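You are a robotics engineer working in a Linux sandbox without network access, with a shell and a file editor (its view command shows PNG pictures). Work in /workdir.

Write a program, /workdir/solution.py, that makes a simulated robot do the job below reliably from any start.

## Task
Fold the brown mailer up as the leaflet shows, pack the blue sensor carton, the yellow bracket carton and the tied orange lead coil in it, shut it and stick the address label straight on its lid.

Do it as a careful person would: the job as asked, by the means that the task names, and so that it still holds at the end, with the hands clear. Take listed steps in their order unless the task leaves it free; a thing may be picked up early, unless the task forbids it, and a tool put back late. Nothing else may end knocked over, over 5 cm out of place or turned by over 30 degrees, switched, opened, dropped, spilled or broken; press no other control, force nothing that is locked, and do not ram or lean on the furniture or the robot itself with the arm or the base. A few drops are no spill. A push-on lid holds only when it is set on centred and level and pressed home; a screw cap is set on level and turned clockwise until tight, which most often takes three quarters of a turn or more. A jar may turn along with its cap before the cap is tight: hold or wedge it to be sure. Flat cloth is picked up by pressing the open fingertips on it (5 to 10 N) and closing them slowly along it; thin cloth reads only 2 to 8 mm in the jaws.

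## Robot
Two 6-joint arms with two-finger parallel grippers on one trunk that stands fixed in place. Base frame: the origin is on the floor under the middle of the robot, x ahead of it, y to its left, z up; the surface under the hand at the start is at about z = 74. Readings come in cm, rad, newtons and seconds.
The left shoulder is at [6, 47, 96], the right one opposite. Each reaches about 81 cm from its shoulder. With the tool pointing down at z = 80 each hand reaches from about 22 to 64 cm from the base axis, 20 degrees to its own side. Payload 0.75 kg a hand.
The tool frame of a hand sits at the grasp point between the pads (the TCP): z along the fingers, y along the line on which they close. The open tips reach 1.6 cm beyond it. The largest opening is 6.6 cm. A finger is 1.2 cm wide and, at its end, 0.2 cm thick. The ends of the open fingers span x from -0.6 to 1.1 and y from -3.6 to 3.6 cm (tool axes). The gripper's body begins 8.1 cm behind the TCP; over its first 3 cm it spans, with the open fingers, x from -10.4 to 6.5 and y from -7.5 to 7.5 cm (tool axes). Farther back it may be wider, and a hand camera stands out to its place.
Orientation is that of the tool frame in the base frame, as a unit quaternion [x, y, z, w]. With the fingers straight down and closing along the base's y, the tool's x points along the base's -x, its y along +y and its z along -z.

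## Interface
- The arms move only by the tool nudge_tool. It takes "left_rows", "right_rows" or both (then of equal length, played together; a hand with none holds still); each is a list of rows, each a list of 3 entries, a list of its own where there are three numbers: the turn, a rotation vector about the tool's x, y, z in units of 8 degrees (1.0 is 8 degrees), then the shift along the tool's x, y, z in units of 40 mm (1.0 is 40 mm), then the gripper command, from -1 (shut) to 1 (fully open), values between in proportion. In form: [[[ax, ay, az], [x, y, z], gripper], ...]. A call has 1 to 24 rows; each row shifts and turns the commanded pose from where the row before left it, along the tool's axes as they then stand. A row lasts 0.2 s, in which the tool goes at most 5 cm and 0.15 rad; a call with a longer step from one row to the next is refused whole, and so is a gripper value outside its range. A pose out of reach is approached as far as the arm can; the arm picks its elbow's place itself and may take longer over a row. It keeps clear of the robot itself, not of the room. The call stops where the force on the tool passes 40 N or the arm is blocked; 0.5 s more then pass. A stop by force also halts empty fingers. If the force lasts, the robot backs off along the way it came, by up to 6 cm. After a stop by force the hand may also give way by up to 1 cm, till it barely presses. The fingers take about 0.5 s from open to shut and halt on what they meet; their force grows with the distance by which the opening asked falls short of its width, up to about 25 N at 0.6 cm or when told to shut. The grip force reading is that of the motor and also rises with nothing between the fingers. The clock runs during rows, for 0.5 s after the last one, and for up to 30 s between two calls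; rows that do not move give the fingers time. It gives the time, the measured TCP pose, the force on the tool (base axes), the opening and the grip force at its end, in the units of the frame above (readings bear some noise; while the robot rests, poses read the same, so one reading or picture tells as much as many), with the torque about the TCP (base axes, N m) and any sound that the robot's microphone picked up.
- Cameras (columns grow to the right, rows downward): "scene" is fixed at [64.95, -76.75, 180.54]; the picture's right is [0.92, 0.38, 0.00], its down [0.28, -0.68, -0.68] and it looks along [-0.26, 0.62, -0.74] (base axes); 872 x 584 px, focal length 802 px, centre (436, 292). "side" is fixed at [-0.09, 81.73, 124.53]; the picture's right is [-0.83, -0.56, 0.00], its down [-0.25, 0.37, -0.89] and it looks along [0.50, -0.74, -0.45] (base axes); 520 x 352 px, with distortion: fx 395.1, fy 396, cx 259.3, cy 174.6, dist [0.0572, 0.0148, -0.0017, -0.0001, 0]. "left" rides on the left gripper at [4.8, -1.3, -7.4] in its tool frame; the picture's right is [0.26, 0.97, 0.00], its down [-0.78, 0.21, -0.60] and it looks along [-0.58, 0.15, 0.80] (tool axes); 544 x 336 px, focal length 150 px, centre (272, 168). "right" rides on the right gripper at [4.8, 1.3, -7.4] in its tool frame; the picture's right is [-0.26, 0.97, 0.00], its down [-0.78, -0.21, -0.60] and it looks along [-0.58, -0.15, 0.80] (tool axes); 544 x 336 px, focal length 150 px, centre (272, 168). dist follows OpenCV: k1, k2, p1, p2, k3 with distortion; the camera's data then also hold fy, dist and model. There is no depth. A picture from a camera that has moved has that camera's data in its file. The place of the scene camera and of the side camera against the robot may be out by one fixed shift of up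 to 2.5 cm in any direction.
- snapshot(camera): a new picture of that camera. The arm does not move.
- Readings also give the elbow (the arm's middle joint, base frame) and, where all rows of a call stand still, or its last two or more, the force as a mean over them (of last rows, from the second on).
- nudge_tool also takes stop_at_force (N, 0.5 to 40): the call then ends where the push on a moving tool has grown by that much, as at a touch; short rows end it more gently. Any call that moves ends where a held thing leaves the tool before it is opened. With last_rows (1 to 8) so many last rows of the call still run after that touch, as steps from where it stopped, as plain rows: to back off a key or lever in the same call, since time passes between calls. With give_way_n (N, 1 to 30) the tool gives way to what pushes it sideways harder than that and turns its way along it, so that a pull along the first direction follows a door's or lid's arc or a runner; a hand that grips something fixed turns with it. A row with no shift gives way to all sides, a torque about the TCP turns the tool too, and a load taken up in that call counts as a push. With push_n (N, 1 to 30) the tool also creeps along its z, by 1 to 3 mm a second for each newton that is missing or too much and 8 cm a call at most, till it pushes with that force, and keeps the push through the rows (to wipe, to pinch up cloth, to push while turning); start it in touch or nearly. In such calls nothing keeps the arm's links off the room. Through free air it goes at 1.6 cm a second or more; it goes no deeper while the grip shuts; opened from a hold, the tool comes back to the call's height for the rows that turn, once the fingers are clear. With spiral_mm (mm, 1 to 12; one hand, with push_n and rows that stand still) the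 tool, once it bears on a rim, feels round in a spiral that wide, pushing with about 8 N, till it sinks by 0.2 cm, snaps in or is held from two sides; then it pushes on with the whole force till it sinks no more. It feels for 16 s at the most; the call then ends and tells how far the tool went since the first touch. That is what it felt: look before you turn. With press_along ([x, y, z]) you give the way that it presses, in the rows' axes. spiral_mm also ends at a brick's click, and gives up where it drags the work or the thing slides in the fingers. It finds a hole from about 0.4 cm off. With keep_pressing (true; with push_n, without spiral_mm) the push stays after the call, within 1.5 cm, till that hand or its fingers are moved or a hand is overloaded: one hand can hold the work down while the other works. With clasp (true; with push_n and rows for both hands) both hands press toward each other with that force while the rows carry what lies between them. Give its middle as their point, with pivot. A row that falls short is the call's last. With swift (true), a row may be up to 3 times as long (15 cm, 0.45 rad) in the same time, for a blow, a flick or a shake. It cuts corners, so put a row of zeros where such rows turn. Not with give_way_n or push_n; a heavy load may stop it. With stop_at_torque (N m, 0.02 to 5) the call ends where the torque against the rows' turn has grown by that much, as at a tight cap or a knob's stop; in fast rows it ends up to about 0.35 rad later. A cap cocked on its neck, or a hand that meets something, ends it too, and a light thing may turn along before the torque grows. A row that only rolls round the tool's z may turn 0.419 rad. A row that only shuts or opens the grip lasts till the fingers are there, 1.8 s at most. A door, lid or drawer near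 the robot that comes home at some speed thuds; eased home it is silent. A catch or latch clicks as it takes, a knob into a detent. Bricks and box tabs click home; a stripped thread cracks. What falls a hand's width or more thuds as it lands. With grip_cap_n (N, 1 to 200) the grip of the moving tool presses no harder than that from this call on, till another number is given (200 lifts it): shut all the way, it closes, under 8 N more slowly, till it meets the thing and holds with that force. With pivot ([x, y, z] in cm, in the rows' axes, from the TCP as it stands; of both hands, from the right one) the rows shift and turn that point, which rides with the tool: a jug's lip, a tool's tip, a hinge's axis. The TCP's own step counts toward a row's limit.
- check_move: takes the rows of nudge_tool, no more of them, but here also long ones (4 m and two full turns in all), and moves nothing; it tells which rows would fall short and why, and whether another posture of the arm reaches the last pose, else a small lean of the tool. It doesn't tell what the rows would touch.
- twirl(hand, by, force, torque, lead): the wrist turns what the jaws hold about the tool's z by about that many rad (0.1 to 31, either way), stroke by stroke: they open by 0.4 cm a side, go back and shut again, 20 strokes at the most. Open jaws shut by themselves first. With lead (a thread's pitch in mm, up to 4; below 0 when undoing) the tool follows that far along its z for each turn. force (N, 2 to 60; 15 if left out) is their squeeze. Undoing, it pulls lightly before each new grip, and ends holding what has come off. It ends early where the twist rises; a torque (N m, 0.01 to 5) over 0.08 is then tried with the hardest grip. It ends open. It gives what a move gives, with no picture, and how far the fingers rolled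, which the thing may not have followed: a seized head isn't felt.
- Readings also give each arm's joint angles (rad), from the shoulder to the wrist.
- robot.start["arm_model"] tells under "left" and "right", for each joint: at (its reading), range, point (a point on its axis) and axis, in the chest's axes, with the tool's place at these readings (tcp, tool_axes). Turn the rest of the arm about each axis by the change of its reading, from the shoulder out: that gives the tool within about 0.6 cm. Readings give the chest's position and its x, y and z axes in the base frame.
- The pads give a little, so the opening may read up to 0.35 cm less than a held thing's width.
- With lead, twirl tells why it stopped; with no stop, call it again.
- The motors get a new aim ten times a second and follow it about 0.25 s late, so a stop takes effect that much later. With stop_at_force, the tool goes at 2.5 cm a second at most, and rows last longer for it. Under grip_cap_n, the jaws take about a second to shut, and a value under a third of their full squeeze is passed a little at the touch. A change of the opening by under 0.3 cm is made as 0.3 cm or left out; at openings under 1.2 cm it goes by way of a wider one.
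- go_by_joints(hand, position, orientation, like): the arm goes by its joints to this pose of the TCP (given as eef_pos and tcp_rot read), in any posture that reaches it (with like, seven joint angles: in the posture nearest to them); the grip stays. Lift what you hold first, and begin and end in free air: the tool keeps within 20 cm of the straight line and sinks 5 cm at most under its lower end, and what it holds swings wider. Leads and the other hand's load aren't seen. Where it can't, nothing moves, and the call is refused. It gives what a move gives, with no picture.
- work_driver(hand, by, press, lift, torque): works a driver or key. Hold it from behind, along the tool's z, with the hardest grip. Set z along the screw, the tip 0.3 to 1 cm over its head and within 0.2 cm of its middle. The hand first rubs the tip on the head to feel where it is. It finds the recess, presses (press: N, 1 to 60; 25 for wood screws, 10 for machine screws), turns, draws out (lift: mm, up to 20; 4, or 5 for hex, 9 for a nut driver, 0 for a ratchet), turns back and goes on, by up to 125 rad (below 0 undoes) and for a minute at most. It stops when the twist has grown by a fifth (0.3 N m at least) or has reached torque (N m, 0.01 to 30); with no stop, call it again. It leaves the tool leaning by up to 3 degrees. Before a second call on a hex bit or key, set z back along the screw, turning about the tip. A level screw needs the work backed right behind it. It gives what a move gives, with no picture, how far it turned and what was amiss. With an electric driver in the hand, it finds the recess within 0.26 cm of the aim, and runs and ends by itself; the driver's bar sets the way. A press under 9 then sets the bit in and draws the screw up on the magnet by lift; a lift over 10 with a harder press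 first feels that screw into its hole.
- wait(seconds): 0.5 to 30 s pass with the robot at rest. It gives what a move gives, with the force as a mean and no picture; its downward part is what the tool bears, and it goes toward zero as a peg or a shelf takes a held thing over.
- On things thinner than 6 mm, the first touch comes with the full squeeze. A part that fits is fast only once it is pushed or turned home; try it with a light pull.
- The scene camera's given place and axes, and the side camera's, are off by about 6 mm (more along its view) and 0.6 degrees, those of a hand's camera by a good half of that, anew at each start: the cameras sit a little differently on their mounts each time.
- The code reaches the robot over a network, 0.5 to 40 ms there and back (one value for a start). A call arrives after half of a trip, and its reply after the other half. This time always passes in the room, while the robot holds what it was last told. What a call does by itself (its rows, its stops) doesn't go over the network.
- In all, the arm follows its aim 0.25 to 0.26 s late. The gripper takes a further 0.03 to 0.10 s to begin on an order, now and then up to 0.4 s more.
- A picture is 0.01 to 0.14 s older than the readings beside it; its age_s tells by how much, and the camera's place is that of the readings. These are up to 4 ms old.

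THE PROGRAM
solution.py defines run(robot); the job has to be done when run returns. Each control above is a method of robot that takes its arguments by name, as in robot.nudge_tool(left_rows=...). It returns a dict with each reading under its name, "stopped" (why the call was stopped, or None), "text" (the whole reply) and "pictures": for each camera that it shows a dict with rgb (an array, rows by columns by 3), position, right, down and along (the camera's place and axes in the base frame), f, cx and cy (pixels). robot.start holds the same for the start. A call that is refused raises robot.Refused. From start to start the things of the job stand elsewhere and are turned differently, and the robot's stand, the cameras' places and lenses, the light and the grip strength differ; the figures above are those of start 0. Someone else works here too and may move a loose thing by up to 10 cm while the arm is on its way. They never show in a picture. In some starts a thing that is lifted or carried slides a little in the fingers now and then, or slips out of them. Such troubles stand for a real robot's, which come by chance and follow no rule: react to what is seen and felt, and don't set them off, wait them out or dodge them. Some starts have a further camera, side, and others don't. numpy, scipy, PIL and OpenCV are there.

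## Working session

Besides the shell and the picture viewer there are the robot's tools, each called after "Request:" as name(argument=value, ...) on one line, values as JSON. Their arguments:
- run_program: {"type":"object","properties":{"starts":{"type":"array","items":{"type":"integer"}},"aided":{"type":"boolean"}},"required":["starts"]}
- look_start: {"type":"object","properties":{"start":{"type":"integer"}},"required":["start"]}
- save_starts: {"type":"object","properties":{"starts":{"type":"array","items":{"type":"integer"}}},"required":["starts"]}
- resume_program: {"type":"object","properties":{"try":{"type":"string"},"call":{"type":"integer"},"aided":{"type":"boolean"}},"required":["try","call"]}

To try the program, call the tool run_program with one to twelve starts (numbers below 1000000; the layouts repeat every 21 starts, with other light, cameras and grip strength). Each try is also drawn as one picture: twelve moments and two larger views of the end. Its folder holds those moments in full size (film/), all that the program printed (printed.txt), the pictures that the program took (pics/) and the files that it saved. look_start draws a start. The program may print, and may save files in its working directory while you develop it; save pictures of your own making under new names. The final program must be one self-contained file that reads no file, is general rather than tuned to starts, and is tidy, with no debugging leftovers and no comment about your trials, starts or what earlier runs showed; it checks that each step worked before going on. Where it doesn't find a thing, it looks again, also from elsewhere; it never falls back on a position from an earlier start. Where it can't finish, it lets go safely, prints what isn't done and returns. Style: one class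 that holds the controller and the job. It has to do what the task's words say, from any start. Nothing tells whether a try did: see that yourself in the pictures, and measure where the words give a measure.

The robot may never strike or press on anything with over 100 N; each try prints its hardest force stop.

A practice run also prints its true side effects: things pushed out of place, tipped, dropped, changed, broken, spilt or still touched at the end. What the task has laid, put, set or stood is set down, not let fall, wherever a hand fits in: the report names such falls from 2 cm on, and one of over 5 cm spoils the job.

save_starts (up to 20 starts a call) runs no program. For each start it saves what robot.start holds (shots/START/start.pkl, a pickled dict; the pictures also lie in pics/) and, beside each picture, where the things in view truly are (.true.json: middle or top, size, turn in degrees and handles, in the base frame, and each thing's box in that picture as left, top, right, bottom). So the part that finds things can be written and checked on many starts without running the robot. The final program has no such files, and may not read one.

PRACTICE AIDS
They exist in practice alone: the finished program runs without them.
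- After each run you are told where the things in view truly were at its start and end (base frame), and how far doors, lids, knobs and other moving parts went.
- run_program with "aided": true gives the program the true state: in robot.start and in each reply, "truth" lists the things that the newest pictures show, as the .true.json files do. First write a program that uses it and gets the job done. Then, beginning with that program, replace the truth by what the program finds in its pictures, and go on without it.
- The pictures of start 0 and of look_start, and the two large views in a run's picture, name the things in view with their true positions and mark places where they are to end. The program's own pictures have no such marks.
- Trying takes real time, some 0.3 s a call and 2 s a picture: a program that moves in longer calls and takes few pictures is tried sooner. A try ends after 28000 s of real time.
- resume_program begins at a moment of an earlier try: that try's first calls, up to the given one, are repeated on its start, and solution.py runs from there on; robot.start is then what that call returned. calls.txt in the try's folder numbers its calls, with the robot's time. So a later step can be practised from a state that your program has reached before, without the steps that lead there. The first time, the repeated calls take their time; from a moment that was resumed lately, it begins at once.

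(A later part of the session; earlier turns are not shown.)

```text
truly, at the end (base frame, cm): brown mailer middle [39.5, 3.7, 74.1], turned -89.0 degrees; blue sensor carton middle [40.2, 9.4, 75.2], turned 0.0 degrees; brown mailer inside top [39.9, 3.8, 74.3], turned -89.0 degrees; yellow bracket carton middle [41.1, 4.8, 75.2], turned -179.0 degrees; tied orange lead coil middle [38.7, -1.5, 75.1], turned -37.0 degrees; address label middle [39.7, 1.5, 79.9], turned -91.0 degrees; label feeder middle [37.9, -33.5, 77.7], turned -97.0 degrees; brown mailer left wall top middle [39.2, 12.8, 79.9], turned to 92.2 degrees (shut 90.0, open 0.0); brown mailer right wall top middle [39.7, -5.3, 79.9], turned to 94.8 degrees (shut 90.0, open 0.0); brown mailer left front ear middle [36.0, 12.7, 76.9], turned to 89.5 degrees (shut 90.0, open 0.0); brown mailer left outer wall middle [39.2, 13.1, 77.1], turned to 89.5 degrees (shut 90.0, open 0.0); brown mailer right front ear middle [36.5, -5.3, 76.9], turned to 89.5 degrees (shut 90.0, open 0.0); brown mailer left lid wing middle [39.3, 12.0, 77.6], turned to 88.9 degrees (shut 90.0, open 0.0); brown mailer right outer wall middle [39.7, -5.6, 77.1], turned to 89.6 degrees (shut 90.0, open 0.0); brown mailer left inner wall middle [39.2, 12.4, 77.1], turned to 87.1 degrees (shut 90.0, open 0.0); brown mailer right lid wing middle [39.7, -4.5, 77.6], turned to 88.3 degrees (shut 90.0, open 0.0)
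truly, parts that move: brown mailer front wall turns from 90 (shut) to 0 (open) degrees: 0 at the start, 0 to 89.8 on the way, 89.3 at the end; brown mailer right outer wall turns from 90 (shut) to 0 (open) degrees: -0 at the start, -5.9 to 90.5 on the way, 89.6 at the end; brown mailer right front ear turns from 90 (shut) to 0 (open) degrees: -0 at the start, -31 to 147.9 on the way, 89.5 at the end; brown mailer left lid wing turns from 90 (shut) to 0 (open) degrees: 0 at the start, 0 to 93.2 on the way, 88.9 at the end; brown mailer back wall turns from 90 (shut) to 0 (open) degrees: -0 at the start, -0 to 161 on the way, 91.1 at the end; brown mailer right wall top turns from 90 (shut) to 0 (open) degrees: 0 at the start, -0.2 to 99.4 on the way, 94.8 at the end; brown mailer left back ear turns from 90 (shut) to 0 (open) degrees: 0 at the start, -72.4 to 145.3 on the way, 89.5 at the end; brown mailer right back ear turns from 90 (shut) to 0 (open) degrees: 0 at the start, -74.3 to 145.9 on the way, 89.5 at the end
The mailer is folded, packed, shut and labelled.

start 121: the program ran to its end; ended at 909 s after 486 calls; force stops 0; side effects: none; picture: runs/118_start121/film.png
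truly, at the start (base frame, cm): brown mailer middle [38.9, -1.1, 74.1], turned -164.0 degrees; blue sensor carton middle [40.3, 22.1, 74.9], turned 158.0 degrees; brown mailer inside top [39.0, -1.5, 74.3], turned -164.0 degrees; yellow bracket carton middle [55.7, 27.4, 74.9], turned 52.0 degrees; tied orange lead coil middle [71.6, 29.4, 74.8], turned -39.0 degrees; address label middle [38.4, -39.5, 81.5], turned -104.0 degrees; brown mailer right back ear middle [30.1, -12.3, 74.1], turned to 0.0 degrees (shut 90.0, open 0.0); brown mailer back wall middle [41.2, -9.3, 74.1], turned to -0.0 degrees (shut 90.0, open 0.0); brown mailer right outer wall middle [27.1, -4.4, 74.1], turned to -0.0 degrees (shut 90.0, open 0.0); brown mailer right lid wing middle [33.6, -20.3, 74.1], turned to 0.0 degrees (shut 90.0, open 0.0); brown mailer right wall top middle [24.0, -5.3, 74.1], turned to -0.0 degrees (shut 90.0, open 0.0); brown mailer lid middle [43.5, -17.4, 74.1], turned to -0.0 degrees (shut 90.0, open 0.0); brown mailer left front ear middle [47.6, 10.2, 74.1], turned to -0.0 degrees (shut 90.0, open 0.0); brown mailer right inner wall middle [20.9, -6.2, 74.1], turned to -0.0 degrees (shut 90.0, open 0.0); brown mailer right front ear middle [25.5, 3.9, 74.1], turned to -0.0 degrees (shut 90.0, open 0.0); brown mailer front wall middle [36.5, 7.1, 74.1], turned to 0.0 degrees (shut 90.0, open 0.0)
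truly, at the end (base frame, cm): brown mailer middle [39.4, 3.4, 74.1], turned -90.0 degrees; blue sensor carton middle [40.0, 9.2, 75.2], turned 178.0 degrees; brown mailer inside top [39.8, 3.4, 74.3], turned -90.0 degrees; yellow bracket carton middle [40.9, 4.4, 75.2], turned 180.0 degrees; tied orange lead coil middle [38.0, -1.4, 75.1], turned -14.0 degrees; address label middle [39.5, 1.3, 79.9], turned -91.0 degrees; brown mailer left wall top middle [39.4, 12.5, 79.9], turned to 92.1 degrees (shut 90.0, open 0.0); brown mailer right wall top middle [39.5, -5.6, 79.9], turned to 94.4 degrees (shut 90.0, open 0.0); brown mailer left front ear middle [36.2, 12.4, 76.9], turned to 89.5 degrees (shut 90.0, open 0.0); brown mailer left outer wall middle [39.4, 12.8, 77.1], turned to 89.5 degrees (shut 90.0, open 0.0); brown mailer left lid wing middle [39.4, 11.7, 77.6], turned to 88.9 degrees (shut 90.0, open 0.0); brown mailer right front ear middle [36.3, -5.6, 76.9], turned to 89.5 degrees (shut 90.0, open 0.0); brown mailer left inner wall middle [39.4, 12.1, 77.1], turned to 87.2 degrees (shut 90.0, open 0.0); brown mailer right outer wall middle [39.5, -5.9, 77.1], turned to 89.5 degrees (shut 90.0, open 0.0); brown mailer right lid wing middle [39.5, -4.8, 77.6], turned to 88.9 degrees (shut 90.0, open 0.0); brown mailer right inner wall middle [39.5, -5.2, 77.0], turned to 84.9 degrees (shut 90.0, open 0.0)
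truly, parts that move: brown mailer right back ear turns from 90 (shut) to 0 (open) degrees: 0 at the start, -74.4 to 150.4 on the way, 89.5 at the end; brown mailer back wall turns from 90 (shut) to 0 (open) degrees: -0 at the start, -0 to 161.1 on the way, 91 at the end; brown mailer right outer wall turns from 90 (shut) to 0 (open) degrees: -0 at the start, -4.2 to 90.4 on the way, 89.5 at the end; brown mailer right lid wing turns from 90 (shut) to 0 (open) degrees: 0 at the start, 0 to 97 on the way, 88.9 at the end; brown mailer right wall top turns from 90 (shut) to 0 (open) degrees: -0 at the start, -0.3 to 98.8 on the way, 94.4 at the end; brown mailer lid turns from 90 (shut) to 0 (open) degrees: -0 at the start, -0.5 to 91.4 on the way, 91.4 at the end; brown mailer left front ear turns from 90 (shut) to 0 (open) degrees: -0 at the start, -38.7 to 153.4 on the way, 89.5 at the end; brown mailer right inner wall turns from 90 (shut) to 0 (open) degrees: -0 at the start, -0 to 110.5 on the way, 84.9 at the end
The mailer is folded, packed, shut and labelled.

start 122: the program ran to its end; ended at 828 s after 423 calls; force stops 0; side effects: none; picture: runs/118_start122/film.png
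truly, at the start (base frame, cm): brown mailer middle [34.4, 3.7, 74.1], turned -70.0 degrees; blue sensor carton middle [29.4, 38.1, 74.9], turned 10.0 degrees; brown mailer inside top [34.8, 3.9, 74.3], turned -70.0 degrees; yellow bracket carton middle [45.1, 34.3, 74.9], turned 33.0 degrees; tied orange lead coil middle [55.9, 27.4, 74.8], turned -127.0 degrees; address label middle [49.5, -32.8, 81.5], turned -90.0 degrees; brown mailer front wall middle [26.4, 0.8, 74.1], turned to 0.0 degrees (shut 90.0, open 0.0); brown mailer right front ear middle [30.5, -10.0, 74.1], turned to -0.0 degrees (shut 90.0, open 0.0); brown mailer right outer wall middle [38.7, -7.8, 74.1], turned to -0.0 degrees (shut 90.0, open 0.0); brown mailer right wall top middle [39.8, -10.8, 74.1], turned to 0.0 degrees (shut 90.0, open 0.0); brown mailer left front ear middle [22.5, 11.6, 74.1], turned to -0.0 degrees (shut 90.0, open 0.0); brown mailer back wall middle [42.4, 6.7, 74.1], turned to -0.0 degrees (shut 90.0, open 0.0); brown mailer left outer wall middle [30.1, 15.2, 74.1], turned to -0.0 degrees (shut 90.0, open 0.0); brown mailer right inner wall middle [40.9, -13.8, 74.1], turned to 0.0 degrees (shut 90.0, open 0.0); brown mailer right back ear middle [46.3, -4.1, 74.1], turned to 0.0 degrees (shut 90.0, open 0.0); brown mailer left wall top middle [29.0, 18.2, 74.1], turned to 0.0 degrees (shut 90.0, open 0.0)
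truly, at the end (base frame, cm): brown mailer middle [40.1, 3.6, 74.1], turned -87.0 degrees; blue sensor carton middle [40.3, 9.6, 75.2], turned -178.0 degrees; brown mailer inside top [40.5, 3.7, 74.3], turned -87.0 degrees; yellow bracket carton middle [41.7, 4.4, 75.2], turned 4.0 degrees; tied orange lead coil middle [39.0, -1.5, 75.1], turned -110.0 degrees; address label middle [40.5, 1.4, 79.9], turned -88.0 degrees; brown mailer left wall top middle [39.6, 12.7, 79.9], turned to 92.4 degrees (shut 90.0, open 0.0); brown mailer right wall top middle [40.6, -5.4, 79.9], turned to 94.4 degrees (shut 90.0, open 0.0); brown mailer left front ear middle [36.4, 12.5, 76.9], turned to 89.5 degrees (shut 90.0, open 0.0); brown mailer left outer wall middle [39.5, 13.0, 77.1], turned to 89.5 degrees (shut 90.0, open 0.0); brown mailer left lid wing middle [39.6, 11.9, 77.6], turned to 88.9 degrees (shut 90.0, open 0.0); brown mailer left inner wall middle [39.6, 12.3, 77.1], turned to 86.8 degrees (shut 90.0, open 0.0); brown mailer right front ear middle [37.4, -5.5, 76.9], turned to 89.5 degrees (shut 90.0, open 0.0); brown mailer left back ear middle [42.7, 12.8, 76.9], turned to 89.5 degrees (shut 90.0, open 0.0); brown mailer right outer wall middle [40.6, -5.7, 77.1], turned to 89.5 degrees (shut 90.0, open 0.0); brown mailer right lid wing middle [40.6, -4.6, 77.6], turned to 88.9 degrees (shut 90.0, open 0.0)
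truly, parts that move: brown mailer front wall turns from 90 (shut) to 0 (open) degrees: 0 at the start, 0 to 148.2 on the way, 89.3 at the end; brown mailer right front ear turns from 90 (shut) to 0 (open) degrees: -0 at the start, -27.8 to 152.4 on the way, 89.5 at the end; brown mailer right outer wall turns from 90 (shut) to 0 (open) degrees: -0 at the start, -3.9 to 90.5 on the way, 89.5 at the end; brown mailer right wall top turns from 90 (shut) to 0 (open) degrees: 0 at the start, -0.3 to 99.4 on the way, 94.4 at the end; brown mailer left front ear turns from 90 (shut) to 0 (open) degrees: -0 at the start, -38.9 to 152.4 on the way, 89.5 at the end; brown mailer back wall turns from 90 (shut) to 0 (open) degrees: -0 at the start, -0 to 160.8 on the way, 91.1 at the end; brown mailer left outer wall turns from 90 (shut) to 0 (open) degrees: -0 at the start, -0.3 to 90.4 on the way, 89.5 at the end; brown mailer right inner wall turns from 90 (shut) to 0 (open) degrees: 0 at the start, 0 to 106.5 on the way, 84.9 at the end
The mailer is folded, packed, shut and labelled.

start 123: the program ran to its end; ended at 890 s after 456 calls; force stops 0; side effects: none; picture: runs/118_start123/film.png
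truly, at the start (base frame, cm): brown mailer middle [41.3, 7.2, 74.1], turned -176.0 degrees; blue sensor carton middle [42.3, 23.9, 74.9], turned 162.0 degrees; brown mailer inside top [41.4, 6.8, 74.3], turned -176.0 degrees; yellow bracket carton middle [27.0, 25.9, 74.9], turned -61.0 degrees; tied orange lead coil middle [44.5, 36.7, 74.8], turned -89.0 degrees; address label middle [36.6, -39.4, 81.5], turned -57.0 degrees; brown mailer right back ear middle [30.4, -2.0, 74.1], turned to 0.0 degrees (shut 90.0, open 0.0); brown mailer back wall middle [41.9, -1.4, 74.1], turned to -0.0 degrees (shut 90.0, open 0.0); brown mailer right lid wing middle [32.2, -10.5, 74.1], turned to 0.0 degrees (shut 90.0, open 0.0); brown mailer lid middle [42.5, -9.7, 74.1], turned to -0.0 degrees (shut 90.0, open 0.0); brown mailer right outer wall middle [29.1, 6.3, 74.1], turned to -0.0 degrees (shut 90.0, open 0.0); brown mailer right wall top middle [25.9, 6.1, 74.1], turned to -0.0 degrees (shut 90.0, open 0.0); brown mailer right inner wall middle [22.7, 5.9, 74.1], turned to -0.0 degrees (shut 90.0, open 0.0); brown mailer tuck flap middle [43.0, -17.7, 74.1], turned to -0.0 degrees (shut 90.0, open 0.0); brown mailer left back ear middle [53.3, -0.4, 74.1], turned to 0.0 degrees (shut 90.0, open 0.0); brown mailer left lid wing middle [52.8, -9.1, 74.1], turned to 0.0 degrees (shut 90.0, open 0.0)
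truly, at the end (base frame, cm): brown mailer middle [38.2, 1.5, 74.1], turned -91.0 degrees; blue sensor carton middle [39.0, 7.0, 75.2], turned 179.0 degrees; brown mailer inside top [38.6, 1.5, 74.3], turned -91.0 degrees; yellow bracket carton middle [39.8, 2.3, 75.2], turned 179.0 degrees; tied orange lead coil middle [36.7, -3.7, 75.1], turned -25.0 degrees; address label middle [38.2, -0.5, 79.9], turned -93.0 degrees; brown mailer right wall top middle [38.0, -7.5, 79.9], turned to 94.8 degrees (shut 90.0, open 0.0); brown mailer right outer wall middle [38.0, -7.8, 77.1], turned to 89.6 degrees (shut 90.0, open 0.0); brown mailer left wall top middle [38.4, 10.5, 79.9], turned to 93.1 degrees (shut 90.0, open 0.0); brown mailer right front ear middle [34.8, -7.4, 76.9], turned to 89.5 degrees (shut 90.0, open 0.0); brown mailer right lid wing middle [38.0, -6.7, 77.6], turned to 88.4 degrees (shut 90.0, open 0.0); brown mailer right inner wall middle [38.0, -7.1, 77.0], turned to 85.0 degrees (shut 90.0, open 0.0); label feeder middle [40.2, -37.1, 77.7], turned -57.0 degrees; brown mailer right back ear middle [41.1, -7.6, 76.9], turned to 89.5 degrees (shut 90.0, open 0.0); brown mailer left outer wall middle [38.4, 10.9, 77.1], turned to 89.5 degrees (shut 90.0, open 0.0); brown mailer left front ear middle [35.2, 10.6, 76.9], turned to 89.5 degrees (shut 90.0, open 0.0)
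truly, parts that move: brown mailer right back ear turns from 90 (shut) to 0 (open) degrees: 0 at the start, -75.4 to 144.5 on the way, 89.5 at the end; brown mailer back wall turns from 90 (shut) to 0 (open) degrees: -0 at the start, -0.1 to 161.4 on the way, 91.1 at the end; brown mailer right lid wing turns from 90 (shut) to 0 (open) degrees: 0 at the start, -0.3 to 97.1 on the way, 88.4 at the end; brown mailer lid turns from 90 (shut) to 0 (open) degrees: -0 at the start, -0.9 to 91.3 on the way, 91.3 at the end; brown mailer right outer wall turns from 90 (shut) to 0 (open) degrees: -0 at the start, -6.4 to 90.5 on the way, 89.6 at the end; brown mailer right wall top turns from 90 (shut) to 0 (open) degrees: -0 at the start, -0.3 to 98.9 on the way, 94.8 at the end; brown mailer right inner wall turns from 90 (shut) to 0 (open) degrees: -0 at the start, -0 to 110.2 on the way, 85 at the end; brown mailer tuck flap turns from 90 (shut) to 0 (open) degrees: -0 at the start, -0 to 125.2 on the way, 88.2 at the end
The mailer is folded, packed, shut and labelled.

start 124: the program ran to its end; ended at 886 s after 469 calls; force stops 0; side effects: none; picture: runs/118_start124/film.png
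truly, at the start (base frame, cm): brown mailer middle [42.2, -5.2, 74.1], turned 49.0 degrees; blue sensor carton middle [68.8, 41.1, 74.9], turned 21.0 degrees; brown mailer inside top [41.9, -4.9, 74.3], turned 49.0 degrees; yellow bracket carton middle [67.5, 26.2, 74.9], turned -79.0 degrees; tied orange lead coil middle [46.2, 22.8, 74.8], turned -129.0 degrees; address label middle [42.8, -34.0, 81.5], turned -102.0 degrees; brown mailer right lid wing middle [36.1, 13.8, 74.1], turned to 0.0 degrees (shut 90.0, open 0.0); brown mailer left back ear middle [28.3, -8.3, 74.1], turned to 0.0 degrees (shut 90.0, open 0.0); brown mailer left lid wing middle [22.6, -1.8, 74.1], turned to 0.0 degrees (shut 90.0, open 0.0); brown mailer back wall middle [35.8, 0.4, 74.1], turned to -0.0 degrees (shut 90.0, open 0.0); brown mailer left outer wall middle [34.2, -14.4, 74.1], turned to -0.0 degrees (shut 90.0, open 0.0); brown mailer right back ear middle [43.4, 9.0, 74.1], turned to 0.0 degrees (shut 90.0, open 0.0); brown mailer lid middle [29.4, 5.9, 74.1], turned to -0.0 degrees (shut 90.0, open 0.0); brown mailer left wall top middle [32.1, -16.9, 74.1], turned to 0.0 degrees (shut 90.0, open 0.0); brown mailer left inner wall middle [30.0, -19.3, 74.1], turned to 0.0 degrees (shut 90.0, open 0.0); brown mailer tuck flap middle [23.4, 11.2, 74.1], turned to -0.0 degrees (shut 90.0, open 0.0)
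truly, at the end (base frame, cm): brown mailer middle [39.3, 3.4, 74.1], turned -88.0 degrees; blue sensor carton middle [40.0, 8.8, 75.2], turned 2.0 degrees; brown mailer inside top [39.7, 3.4, 74.3], turned -88.0 degrees; yellow bracket carton middle [41.2, 4.3, 75.2], turned 2.0 degrees; tied orange lead coil middle [38.3, -1.9, 75.1], turned -69.0 degrees; address label middle [39.7, 0.8, 79.9], turned -90.0 degrees; brown mailer left wall top middle [39.0, 12.4, 79.9], turned to 92.3 degrees (shut 90.0, open 0.0); brown mailer right wall top middle [39.6, -5.7, 79.9], turned to 94.8 degrees (shut 90.0, open 0.0); brown mailer left front ear middle [35.8, 12.3, 76.9], turned to 89.5 degrees (shut 90.0, open 0.0); brown mailer left outer wall middle [39.0, 12.7, 77.1], turned to 89.5 degrees (shut 90.0, open 0.0); brown mailer left lid wing middle [39.1, 11.6, 77.6], turned to 88.9 degrees (shut 90.0, open 0.0); brown mailer right front ear middle [36.4, -5.8, 76.9], turned to 89.5 degrees (shut 90.0, open 0.0); brown mailer left inner wall middle [39.0, 12.0, 77.1], turned to 87.0 degrees (shut 90.0, open 0.0); brown mailer right outer wall middle [39.6, -6.0, 77.1], turned to 89.6 degrees (shut 90.0, open 0.0); brown mailer right lid wing middle [39.6, -4.9, 77.6], turned to 88.1 degrees (shut 90.0, open 0.0); brown mailer left back ear middle [42.1, 12.5, 76.9], turned to 89.5 degrees (shut 90.0, open 0.0)
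truly, parts that move: brown mailer right lid wing turns from 90 (shut) to 0 (open) degrees: 0 at the start, 0 to 91.9 on the way, 88.1 at the end; brown mailer left back ear turns from 90 (shut) to 0 (open) degrees: 0 at the start, -73.2 to 142.4 on the way, 89.5 at the end; brown mailer left lid wing turns from 90 (shut) to 0 (open) degrees: 0 at the start, -0.1 to 93.4 on the way, 88.9 at the end; brown mailer back wall turns from 90 (shut) to 0 (open) degrees: -0 at the start, -0.1 to 161.4 on the way, 91.2 at the end; brown mailer left outer wall turns from 90 (shut) to 0 (open) degrees: -0 at the start, -0 to 90.5 on the way, 89.5 at the end; brown mailer right back ear turns from 90 (shut) to 0 (open) degrees: 0 at the start, -75.4 to 146.5 on the way, 89.5 at the end; brown mailer lid turns from 90 (shut) to 0 (open) degrees: -0 at the start, -1.1 to 91.3 on the way, 91.3 at the end; brown mailer left wall top turns from 90 (shut) to 0 (open) degrees: 0 at the start, -0.6 to 98.6 on the way, 92.3 at the end
The mailer is folded, packed, shut and labelled.
```

```bash
cd /workdir; cp solution.py /tmp/final_118.py; rm -rf /tmp/src_118; cp -r src /tmp/src_118; cat /tmp/ends.py; python3 /tmp/ends.py 118; ls runs/118_start115 runs/118_start115/film
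```

```text
import sys,glob,cv2,numpy as np
ims=[]
for d in sorted(glob.glob(f'/workdir/runs/{sys.argv[1]}*')):
    f=sorted(glob.glob(d+'/pics/*_left.png'),key=lambda s:int(s.split('/')[-1].split('_')[0]))[-1]
    im=cv2.imread(f)[20:230,140:420];im=cv2.resize(im,None,fx=1.4,fy=1.4,interpolation=cv2.INTER_CUBIC)
    cv2.putText(im,d.split('start')[1],(5,20),0,.7,(0,255,255),2);ims.append(im)
while len(ims)%4: ims.append(ims[0]*0)
cv2.imwrite('/workdir/v/s.png',np.vstack([np.hstack(ims[i:i+4]) for i in range(0,len(ims),4)]))
runs/118_start115:
calls.txt
film
film.png
pics
printed.txt
solution.py

runs/118_start115/film:
00_0s.png
01_41s.png
02_78s.png
03_101s.png
04_145s.png
05_205s.png
06_289s.png
07_417s.png
08_576s.png
09_674s.png
10_788s.png
11_899s.png
```

View /workdir/v/s.png

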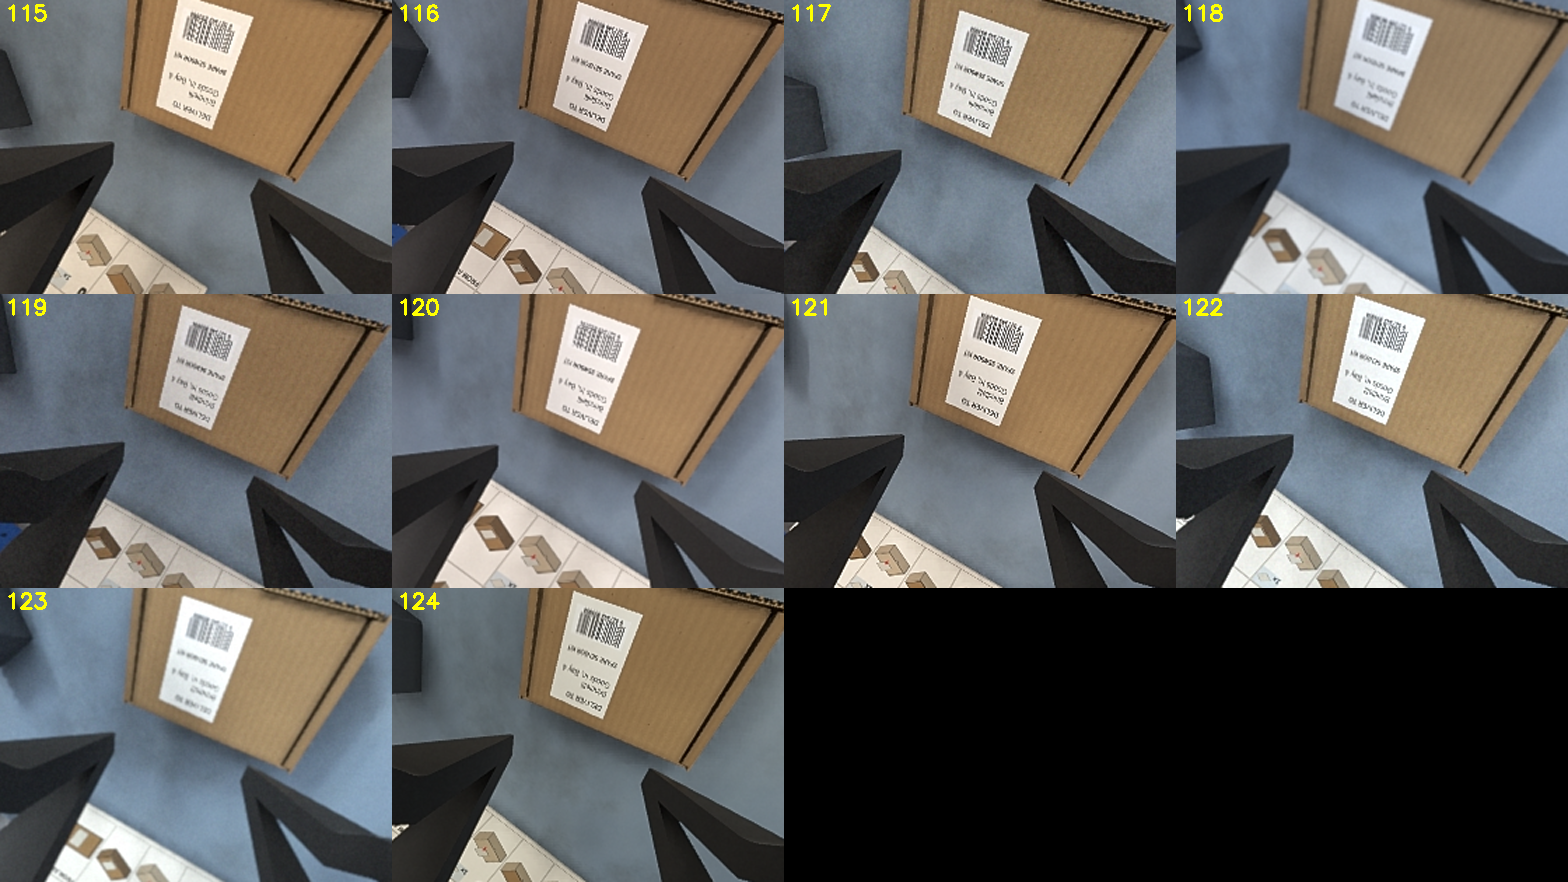

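View /workdir/runs/118_start124/film.png

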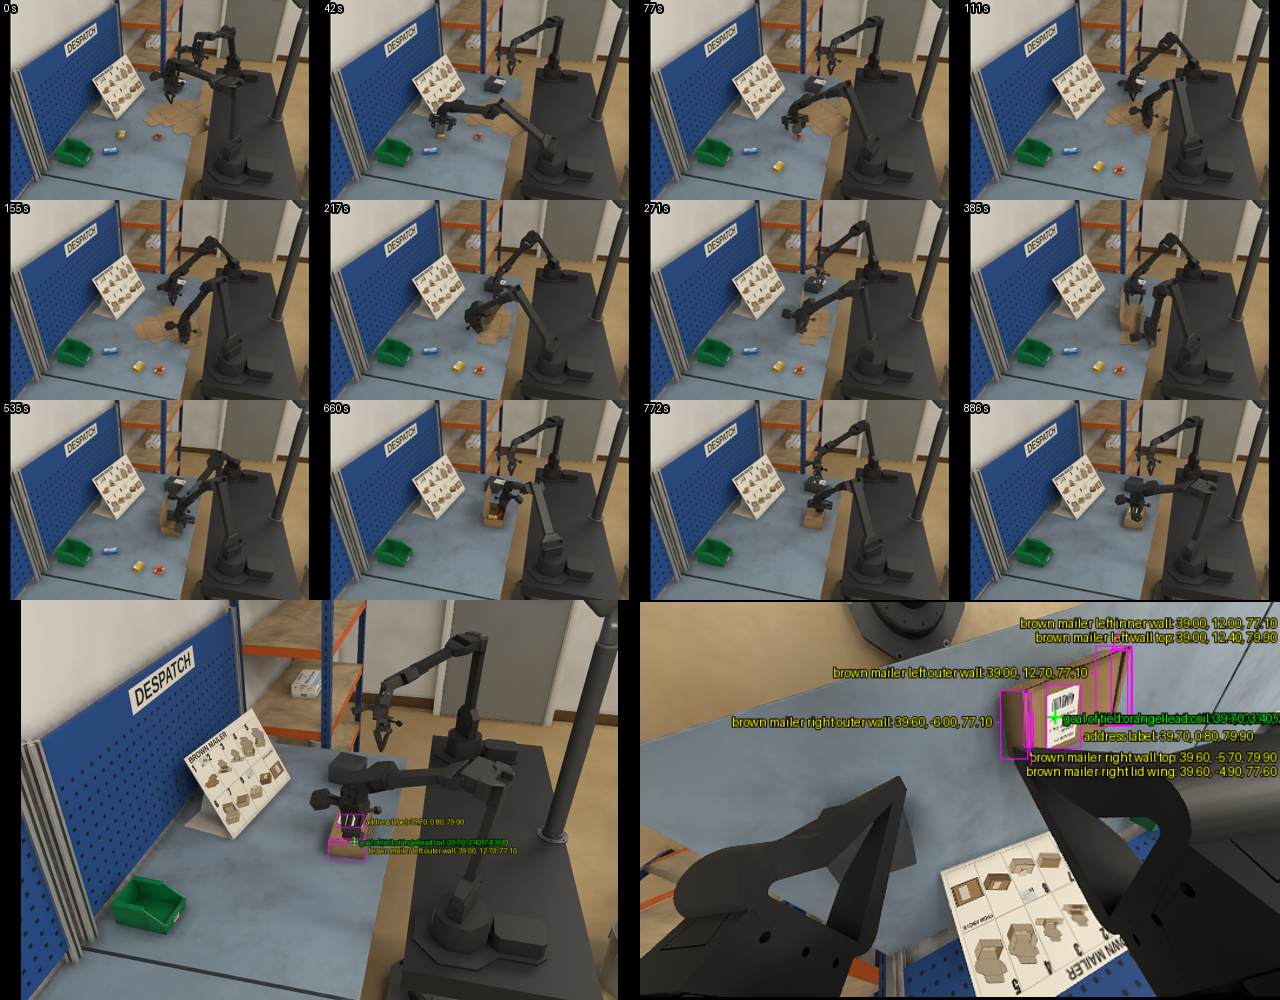

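```bash
cd /workdir; ls v | head -50; ls runs/118_start124/pics | head -20; for d in runs/118_*; do echo $d $(grep -c . $d/calls.txt) $(grep -ci "stop" $d/calls.txt); done; head -5 runs/118_start124/calls.txt
```

```text
a.png
g.png
leaf.png
m0.png
m12.png
m18.png
m6.png
r.png
s.png
000_left.json
000_left.png
000_right.json
000_right.png
000_scene.json
000_scene.png
000_side.json
000_side.png
004_left.json
004_left.png
005_right.json
005_right.png
008_left.json
008_left.png
009_right.json
009_right.png
011_left.json
011_left.png
012_right.json
012_right.png
runs/118_start115 480 0
runs/118_start116 456 0
runs/118_start117 459 0
runs/118_start118 441 0
runs/118_start119 429 0
runs/118_start120 429 0
runs/118_start121 486 0
runs/118_start122 423 0
runs/118_start123 456 0
runs/118_start124 469 0
1 0.9 s go_by_joints
2 1.6 s go_by_joints
3 3.8 s nudge_tool
4 3.8 s snapshot
5 3.8 s snapshot
```

View /workdir/v/leaf.png

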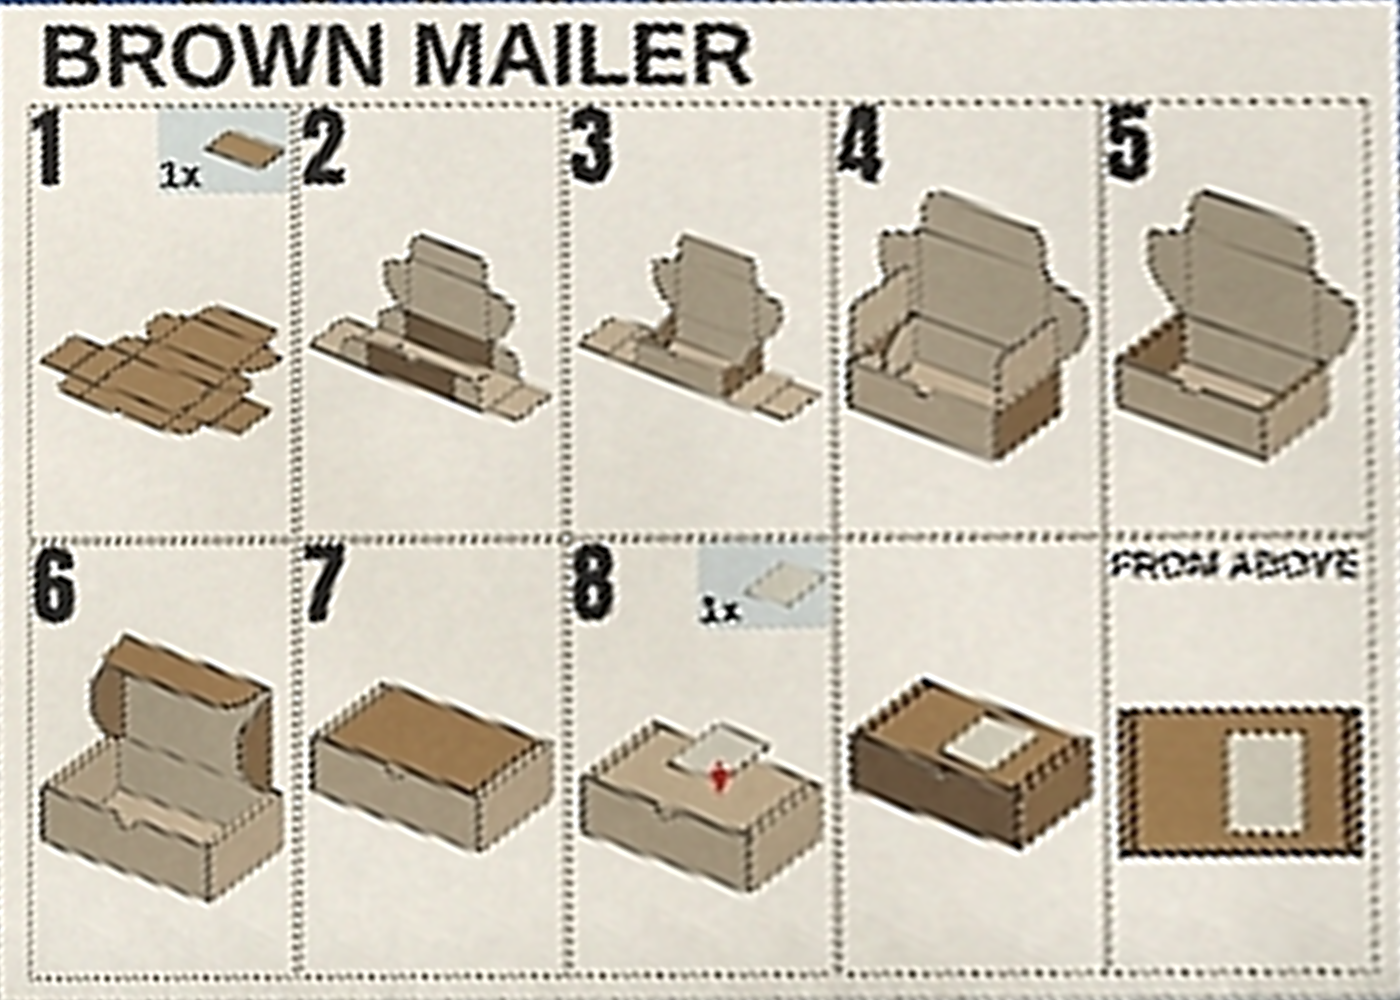

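Request:
run_program(starts=[125,126,127,128,129,130,131,132,133,134,135], aided=false)

```text
start 125: the program ran to its end; ended at 841 s after 453 calls; force stops 0; side effects: none; picture: runs/119_start125/film.png
truly, at the start (base frame, cm): brown mailer middle [31.3, 0.2, 74.1], turned -87.0 degrees; blue sensor carton middle [35.0, 38.4, 74.9], turned -115.0 degrees; brown mailer inside top [31.7, 0.3, 74.3], turned -87.0 degrees; yellow bracket carton middle [44.7, 23.5, 74.9], turned 130.0 degrees; tied orange lead coil middle [64.7, 34.0, 74.8], turned -112.0 degrees; address label middle [27.2, -33.1, 81.5], turned -118.0 degrees; brown mailer right outer wall middle [32.0, -12.0, 74.1], turned to -0.0 degrees (shut 90.0, open 0.0); brown mailer right wall top middle [32.2, -15.2, 74.1], turned to 0.0 degrees (shut 90.0, open 0.0); brown mailer right back ear middle [40.3, -10.8, 74.1], turned to 0.0 degrees (shut 90.0, open 0.0); brown mailer right inner wall middle [32.3, -18.4, 74.1], turned to 0.0 degrees (shut 90.0, open 0.0); brown mailer right front ear middle [23.5, -11.7, 74.1], turned to -0.0 degrees (shut 90.0, open 0.0); brown mailer back wall middle [39.8, 0.7, 74.1], turned to -0.0 degrees (shut 90.0, open 0.0); brown mailer right lid wing middle [48.9, -9.1, 74.1], turned to 0.0 degrees (shut 90.0, open 0.0); brown mailer front wall middle [22.8, -0.2, 74.1], turned to 0.0 degrees (shut 90.0, open 0.0); brown mailer left inner wall middle [30.2, 18.9, 74.1], turned to 0.0 degrees (shut 90.0, open 0.0); brown mailer lid middle [48.2, 1.2, 74.1], turned to -0.0 degrees (shut 90.0, open 0.0)
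truly, at the end (base frame, cm): brown mailer middle [39.9, 2.9, 74.1], turned -89.0 degrees; blue sensor carton middle [40.7, 8.9, 75.2], turned 1.0 degrees; brown mailer inside top [40.3, 2.9, 74.3], turned -89.0 degrees; yellow bracket carton middle [41.7, 3.7, 75.2], turned -176.0 degrees; tied orange lead coil middle [38.9, -2.6, 75.1], turned -127.0 degrees; address label middle [40.2, 0.5, 79.9], turned -91.0 degrees; label feeder middle [31.0, -35.1, 77.7], turned -118.0 degrees; brown mailer right wall top middle [40.1, -6.1, 79.9], turned to 93.8 degrees (shut 90.0, open 0.0); brown mailer left wall top middle [39.8, 11.9, 79.9], turned to 92.4 degrees (shut 90.0, open 0.0); brown mailer right front ear middle [36.9, -6.2, 76.9], turned to 89.5 degrees (shut 90.0, open 0.0); brown mailer left front ear middle [36.6, 11.9, 76.9], turned to 89.5 degrees (shut 90.0, open 0.0); brown mailer right outer wall middle [40.1, -6.4, 77.1], turned to 89.5 degrees (shut 90.0, open 0.0); brown mailer left outer wall middle [39.8, 12.3, 77.1], turned to 89.5 degrees (shut 90.0, open 0.0); brown mailer right lid wing middle [40.1, -5.3, 77.6], turned to 88.9 degrees (shut 90.0, open 0.0); brown mailer left lid wing middle [39.8, 11.2, 77.6], turned to 88.9 degrees (shut 90.0, open 0.0); brown mailer right inner wall middle [40.1, -5.7, 77.1], turned to 85.5 degrees (shut 90.0, open 0.0)
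truly, parts that move: brown mailer right outer wall turns from 90 (shut) to 0 (open) degrees: -0 at the start, -7.1 to 90.5 on the way, 89.5 at the end; brown mailer right wall top turns from 90 (shut) to 0 (open) degrees: 0 at the start, -0.3 to 99.2 on the way, 93.8 at the end; brown mailer right back ear turns from 90 (shut) to 0 (open) degrees: 0 at the start, -74.2 to 147.2 on the way, 89.5 at the end; brown mailer right inner wall turns from 90 (shut) to 0 (open) degrees: 0 at the start, 0 to 107.1 on the way, 85.5 at the end; brown mailer right front ear turns from 90 (shut) to 0 (open) degrees: -0 at the start, -33.2 to 148.6 on the way, 89.5 at the end; brown mailer back wall turns from 90 (shut) to 0 (open) degrees: -0 at the start, -0 to 161 on the way, 91.1 at the end; brown mailer right lid wing turns from 90 (shut) to 0 (open) degrees: 0 at the start, 0 to 94.4 on the way, 88.9 at the end; brown mailer front wall turns from 90 (shut) to 0 (open) degrees: 0 at the start, 0 to 149.6 on the way, 89.3 at the end
The mailer is folded, packed, shut and labelled.

start 126: the program ran to its end; ended at 885 s after 466 calls; force stops 0; side effects: none; picture: runs/119_start126/film.png
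truly, at the start (base frame, cm): brown mailer middle [39.3, -3.3, 74.1], turned 66.0 degrees; blue sensor carton middle [28.4, 40.9, 74.9], turned 141.0 degrees; brown mailer inside top [38.9, -3.1, 74.3], turned 66.0 degrees; yellow bracket carton middle [53.1, 37.7, 74.9], turned 143.0 degrees; tied orange lead coil middle [55.0, 24.0, 74.8], turned -75.0 degrees; address label middle [43.2, -31.8, 81.5], turned -99.0 degrees; brown mailer left back ear middle [26.9, -10.3, 74.1], turned to 0.0 degrees (shut 90.0, open 0.0); brown mailer left outer wall middle [34.3, -14.5, 74.1], turned to -0.0 degrees (shut 90.0, open 0.0); brown mailer left lid wing middle [19.5, -5.8, 74.1], turned to 0.0 degrees (shut 90.0, open 0.0); brown mailer back wall middle [31.5, 0.2, 74.1], turned to -0.0 degrees (shut 90.0, open 0.0); brown mailer left wall top middle [33.0, -17.4, 74.1], turned to 0.0 degrees (shut 90.0, open 0.0); brown mailer left inner wall middle [31.7, -20.3, 74.1], turned to 0.0 degrees (shut 90.0, open 0.0); brown mailer lid middle [23.8, 3.6, 74.1], turned to -0.0 degrees (shut 90.0, open 0.0); brown mailer right inner wall middle [46.9, 13.8, 74.1], turned to 0.0 degrees (shut 90.0, open 0.0); brown mailer left front ear middle [42.3, -17.2, 74.1], turned to -0.0 degrees (shut 90.0, open 0.0); brown mailer right lid wing middle [27.9, 13.1, 74.1], turned to 0.0 degrees (shut 90.0, open 0.0)
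truly, at the end (base frame, cm): brown mailer middle [39.7, 3.0, 74.1], turned -88.0 degrees; blue sensor carton middle [40.1, 8.5, 75.2], turned 1.0 degrees; brown mailer inside top [40.1, 3.0, 74.3], turned -88.0 degrees; yellow bracket carton middle [41.3, 4.2, 75.2], turned 178.0 degrees; tied orange lead coil middle [38.4, -1.8, 75.1], turned 11.0 degrees; address label middle [40.1, 0.6, 79.9], turned -91.0 degrees; brown mailer left wall top middle [39.4, 12.0, 79.9], turned to 92.3 degrees (shut 90.0, open 0.0); brown mailer right wall top middle [40.0, -6.1, 79.9], turned to 94.8 degrees (shut 90.0, open 0.0); brown mailer right front ear middle [36.8, -6.1, 77.0], turned to 89.5 degrees (shut 90.0, open 0.0); brown mailer left front ear middle [36.2, 11.9, 77.0], turned to 89.5 degrees (shut 90.0, open 0.0); brown mailer left outer wall middle [39.4, 12.3, 77.1], turned to 89.5 degrees (shut 90.0, open 0.0); brown mailer right outer wall middle [40.0, -6.4, 77.1], turned to 89.6 degrees (shut 90.0, open 0.0); label feeder middle [47.4, -32.4, 77.7], turned -99.0 degrees; brown mailer left lid wing middle [39.5, 11.2, 77.6], turned to 88.9 degrees (shut 90.0, open 0.0); brown mailer left inner wall middle [39.4, 11.6, 77.1], turned to 87.0 degrees (shut 90.0, open 0.0); brown mailer right lid wing middle [40.0, -5.3, 77.6], turned to 88.0 degrees (shut 90.0, open 0.0)
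truly, parts that move: brown mailer left back ear turns from 90 (shut) to 0 (open) degrees: 0 at the start, -72.1 to 147.9 on the way, 89.5 at the end; brown mailer left outer wall turns from 90 (shut) to 0 (open) degrees: -0 at the start, -0.1 to 90.5 on the way, 89.5 at the end; brown mailer left lid wing turns from 90 (shut) to 0 (open) degrees: 0 at the start, 0 to 93.9 on the way, 88.9 at the end; brown mailer back wall turns from 90 (shut) to 0 (open) degrees: -0 at the start, -0.2 to 160.8 on the way, 91.2 at the end; brown mailer left wall top turns from 90 (shut) to 0 (open) degrees: 0 at the start, -0.4 to 99.1 on the way, 92.3 at the end; brown mailer left inner wall turns from 90 (shut) to 0 (open) degrees: 0 at the start, 0 to 110.9 on the way, 87 at the end; brown mailer lid turns from 90 (shut) to 0 (open) degrees: -0 at the start, -1.3 to 91.2 on the way, 91.2 at the end; brown mailer right inner wall turns from 90 (shut) to 0 (open) degrees: 0 at the start, 0 to 110.7 on the way, 85.3 at the end
The mailer is folded, packed, shut and labelled.

start 127: the program ran to its end; ended at 866 s after 438 calls; force stops 0; side effects: none; picture: runs/119_start127/film.png
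truly, at the start (base frame, cm): brown mailer middle [28.1, 6.6, 74.1], turned -120.0 degrees; blue sensor carton middle [40.8, 36.2, 74.9], turned 136.0 degrees; brown mailer inside top [28.5, 6.4, 74.3], turned -120.0 degrees; yellow bracket carton middle [44.4, 24.5, 74.9], turned 115.0 degrees; tied orange lead coil middle [56.7, 31.4, 74.8], turned 5.0 degrees; address label middle [41.4, -35.2, 81.5], turned -76.0 degrees; brown mailer right back ear middle [29.7, -7.6, 74.1], turned to 0.0 degrees (shut 90.0, open 0.0); brown mailer left inner wall middle [37.4, 22.8, 74.1], turned to 0.0 degrees (shut 90.0, open 0.0); brown mailer right outer wall middle [22.0, -4.1, 74.1], turned to -0.0 degrees (shut 90.0, open 0.0); brown mailer back wall middle [35.5, 2.3, 74.1], turned to -0.0 degrees (shut 90.0, open 0.0); brown mailer right wall top middle [20.4, -6.9, 74.1], turned to 0.0 degrees (shut 90.0, open 0.0); brown mailer left wall top middle [35.8, 20.0, 74.1], turned to 0.0 degrees (shut 90.0, open 0.0); brown mailer right lid wing middle [37.8, -10.9, 74.1], turned to 0.0 degrees (shut 90.0, open 0.0); brown mailer right inner wall middle [18.8, -9.6, 74.1], turned to 0.0 degrees (shut 90.0, open 0.0); brown mailer lid middle [42.8, -1.8, 74.1], turned to -0.0 degrees (shut 90.0, open 0.0); brown mailer left outer wall middle [34.2, 17.2, 74.1], turned to -0.0 degrees (shut 90.0, open 0.0)
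truly, at the end (base frame, cm): brown mailer middle [40.4, 4.3, 74.1], turned -86.0 degrees; blue sensor carton middle [40.7, 10.1, 75.2], turned -176.0 degrees; brown mailer inside top [40.8, 4.3, 74.3], turned -86.0 degrees; yellow bracket carton middle [42.1, 5.2, 75.2], turned -175.0 degrees; tied orange lead coil middle [39.5, -1.2, 75.1], turned 16.0 degrees; address label middle [40.8, 2.1, 79.9], turned -88.0 degrees; brown mailer left wall top middle [39.8, 13.3, 79.9], turned to 92.0 degrees (shut 90.0, open 0.0); brown mailer right wall top middle [41.0, -4.7, 79.9], turned to 94.4 degrees (shut 90.0, open 0.0); brown mailer left front ear middle [36.6, 13.0, 76.9], turned to 89.5 degrees (shut 90.0, open 0.0); brown mailer left outer wall middle [39.7, 13.6, 77.1], turned to 89.5 degrees (shut 90.0, open 0.0); brown mailer left lid wing middle [39.9, 12.5, 77.6], turned to 88.9 degrees (shut 90.0, open 0.0); label feeder middle [45.6, -34.2, 77.7], turned -76.0 degrees; brown mailer left inner wall middle [39.8, 12.9, 77.1], turned to 87.3 degrees (shut 90.0, open 0.0); brown mailer right outer wall middle [41.0, -5.1, 77.1], turned to 89.5 degrees (shut 90.0, open 0.0); brown mailer right lid wing middle [41.0, -3.9, 77.6], turned to 88.9 degrees (shut 90.0, open 0.0); brown mailer right inner wall middle [41.0, -4.3, 77.0], turned to 84.9 degrees (shut 90.0, open 0.0)
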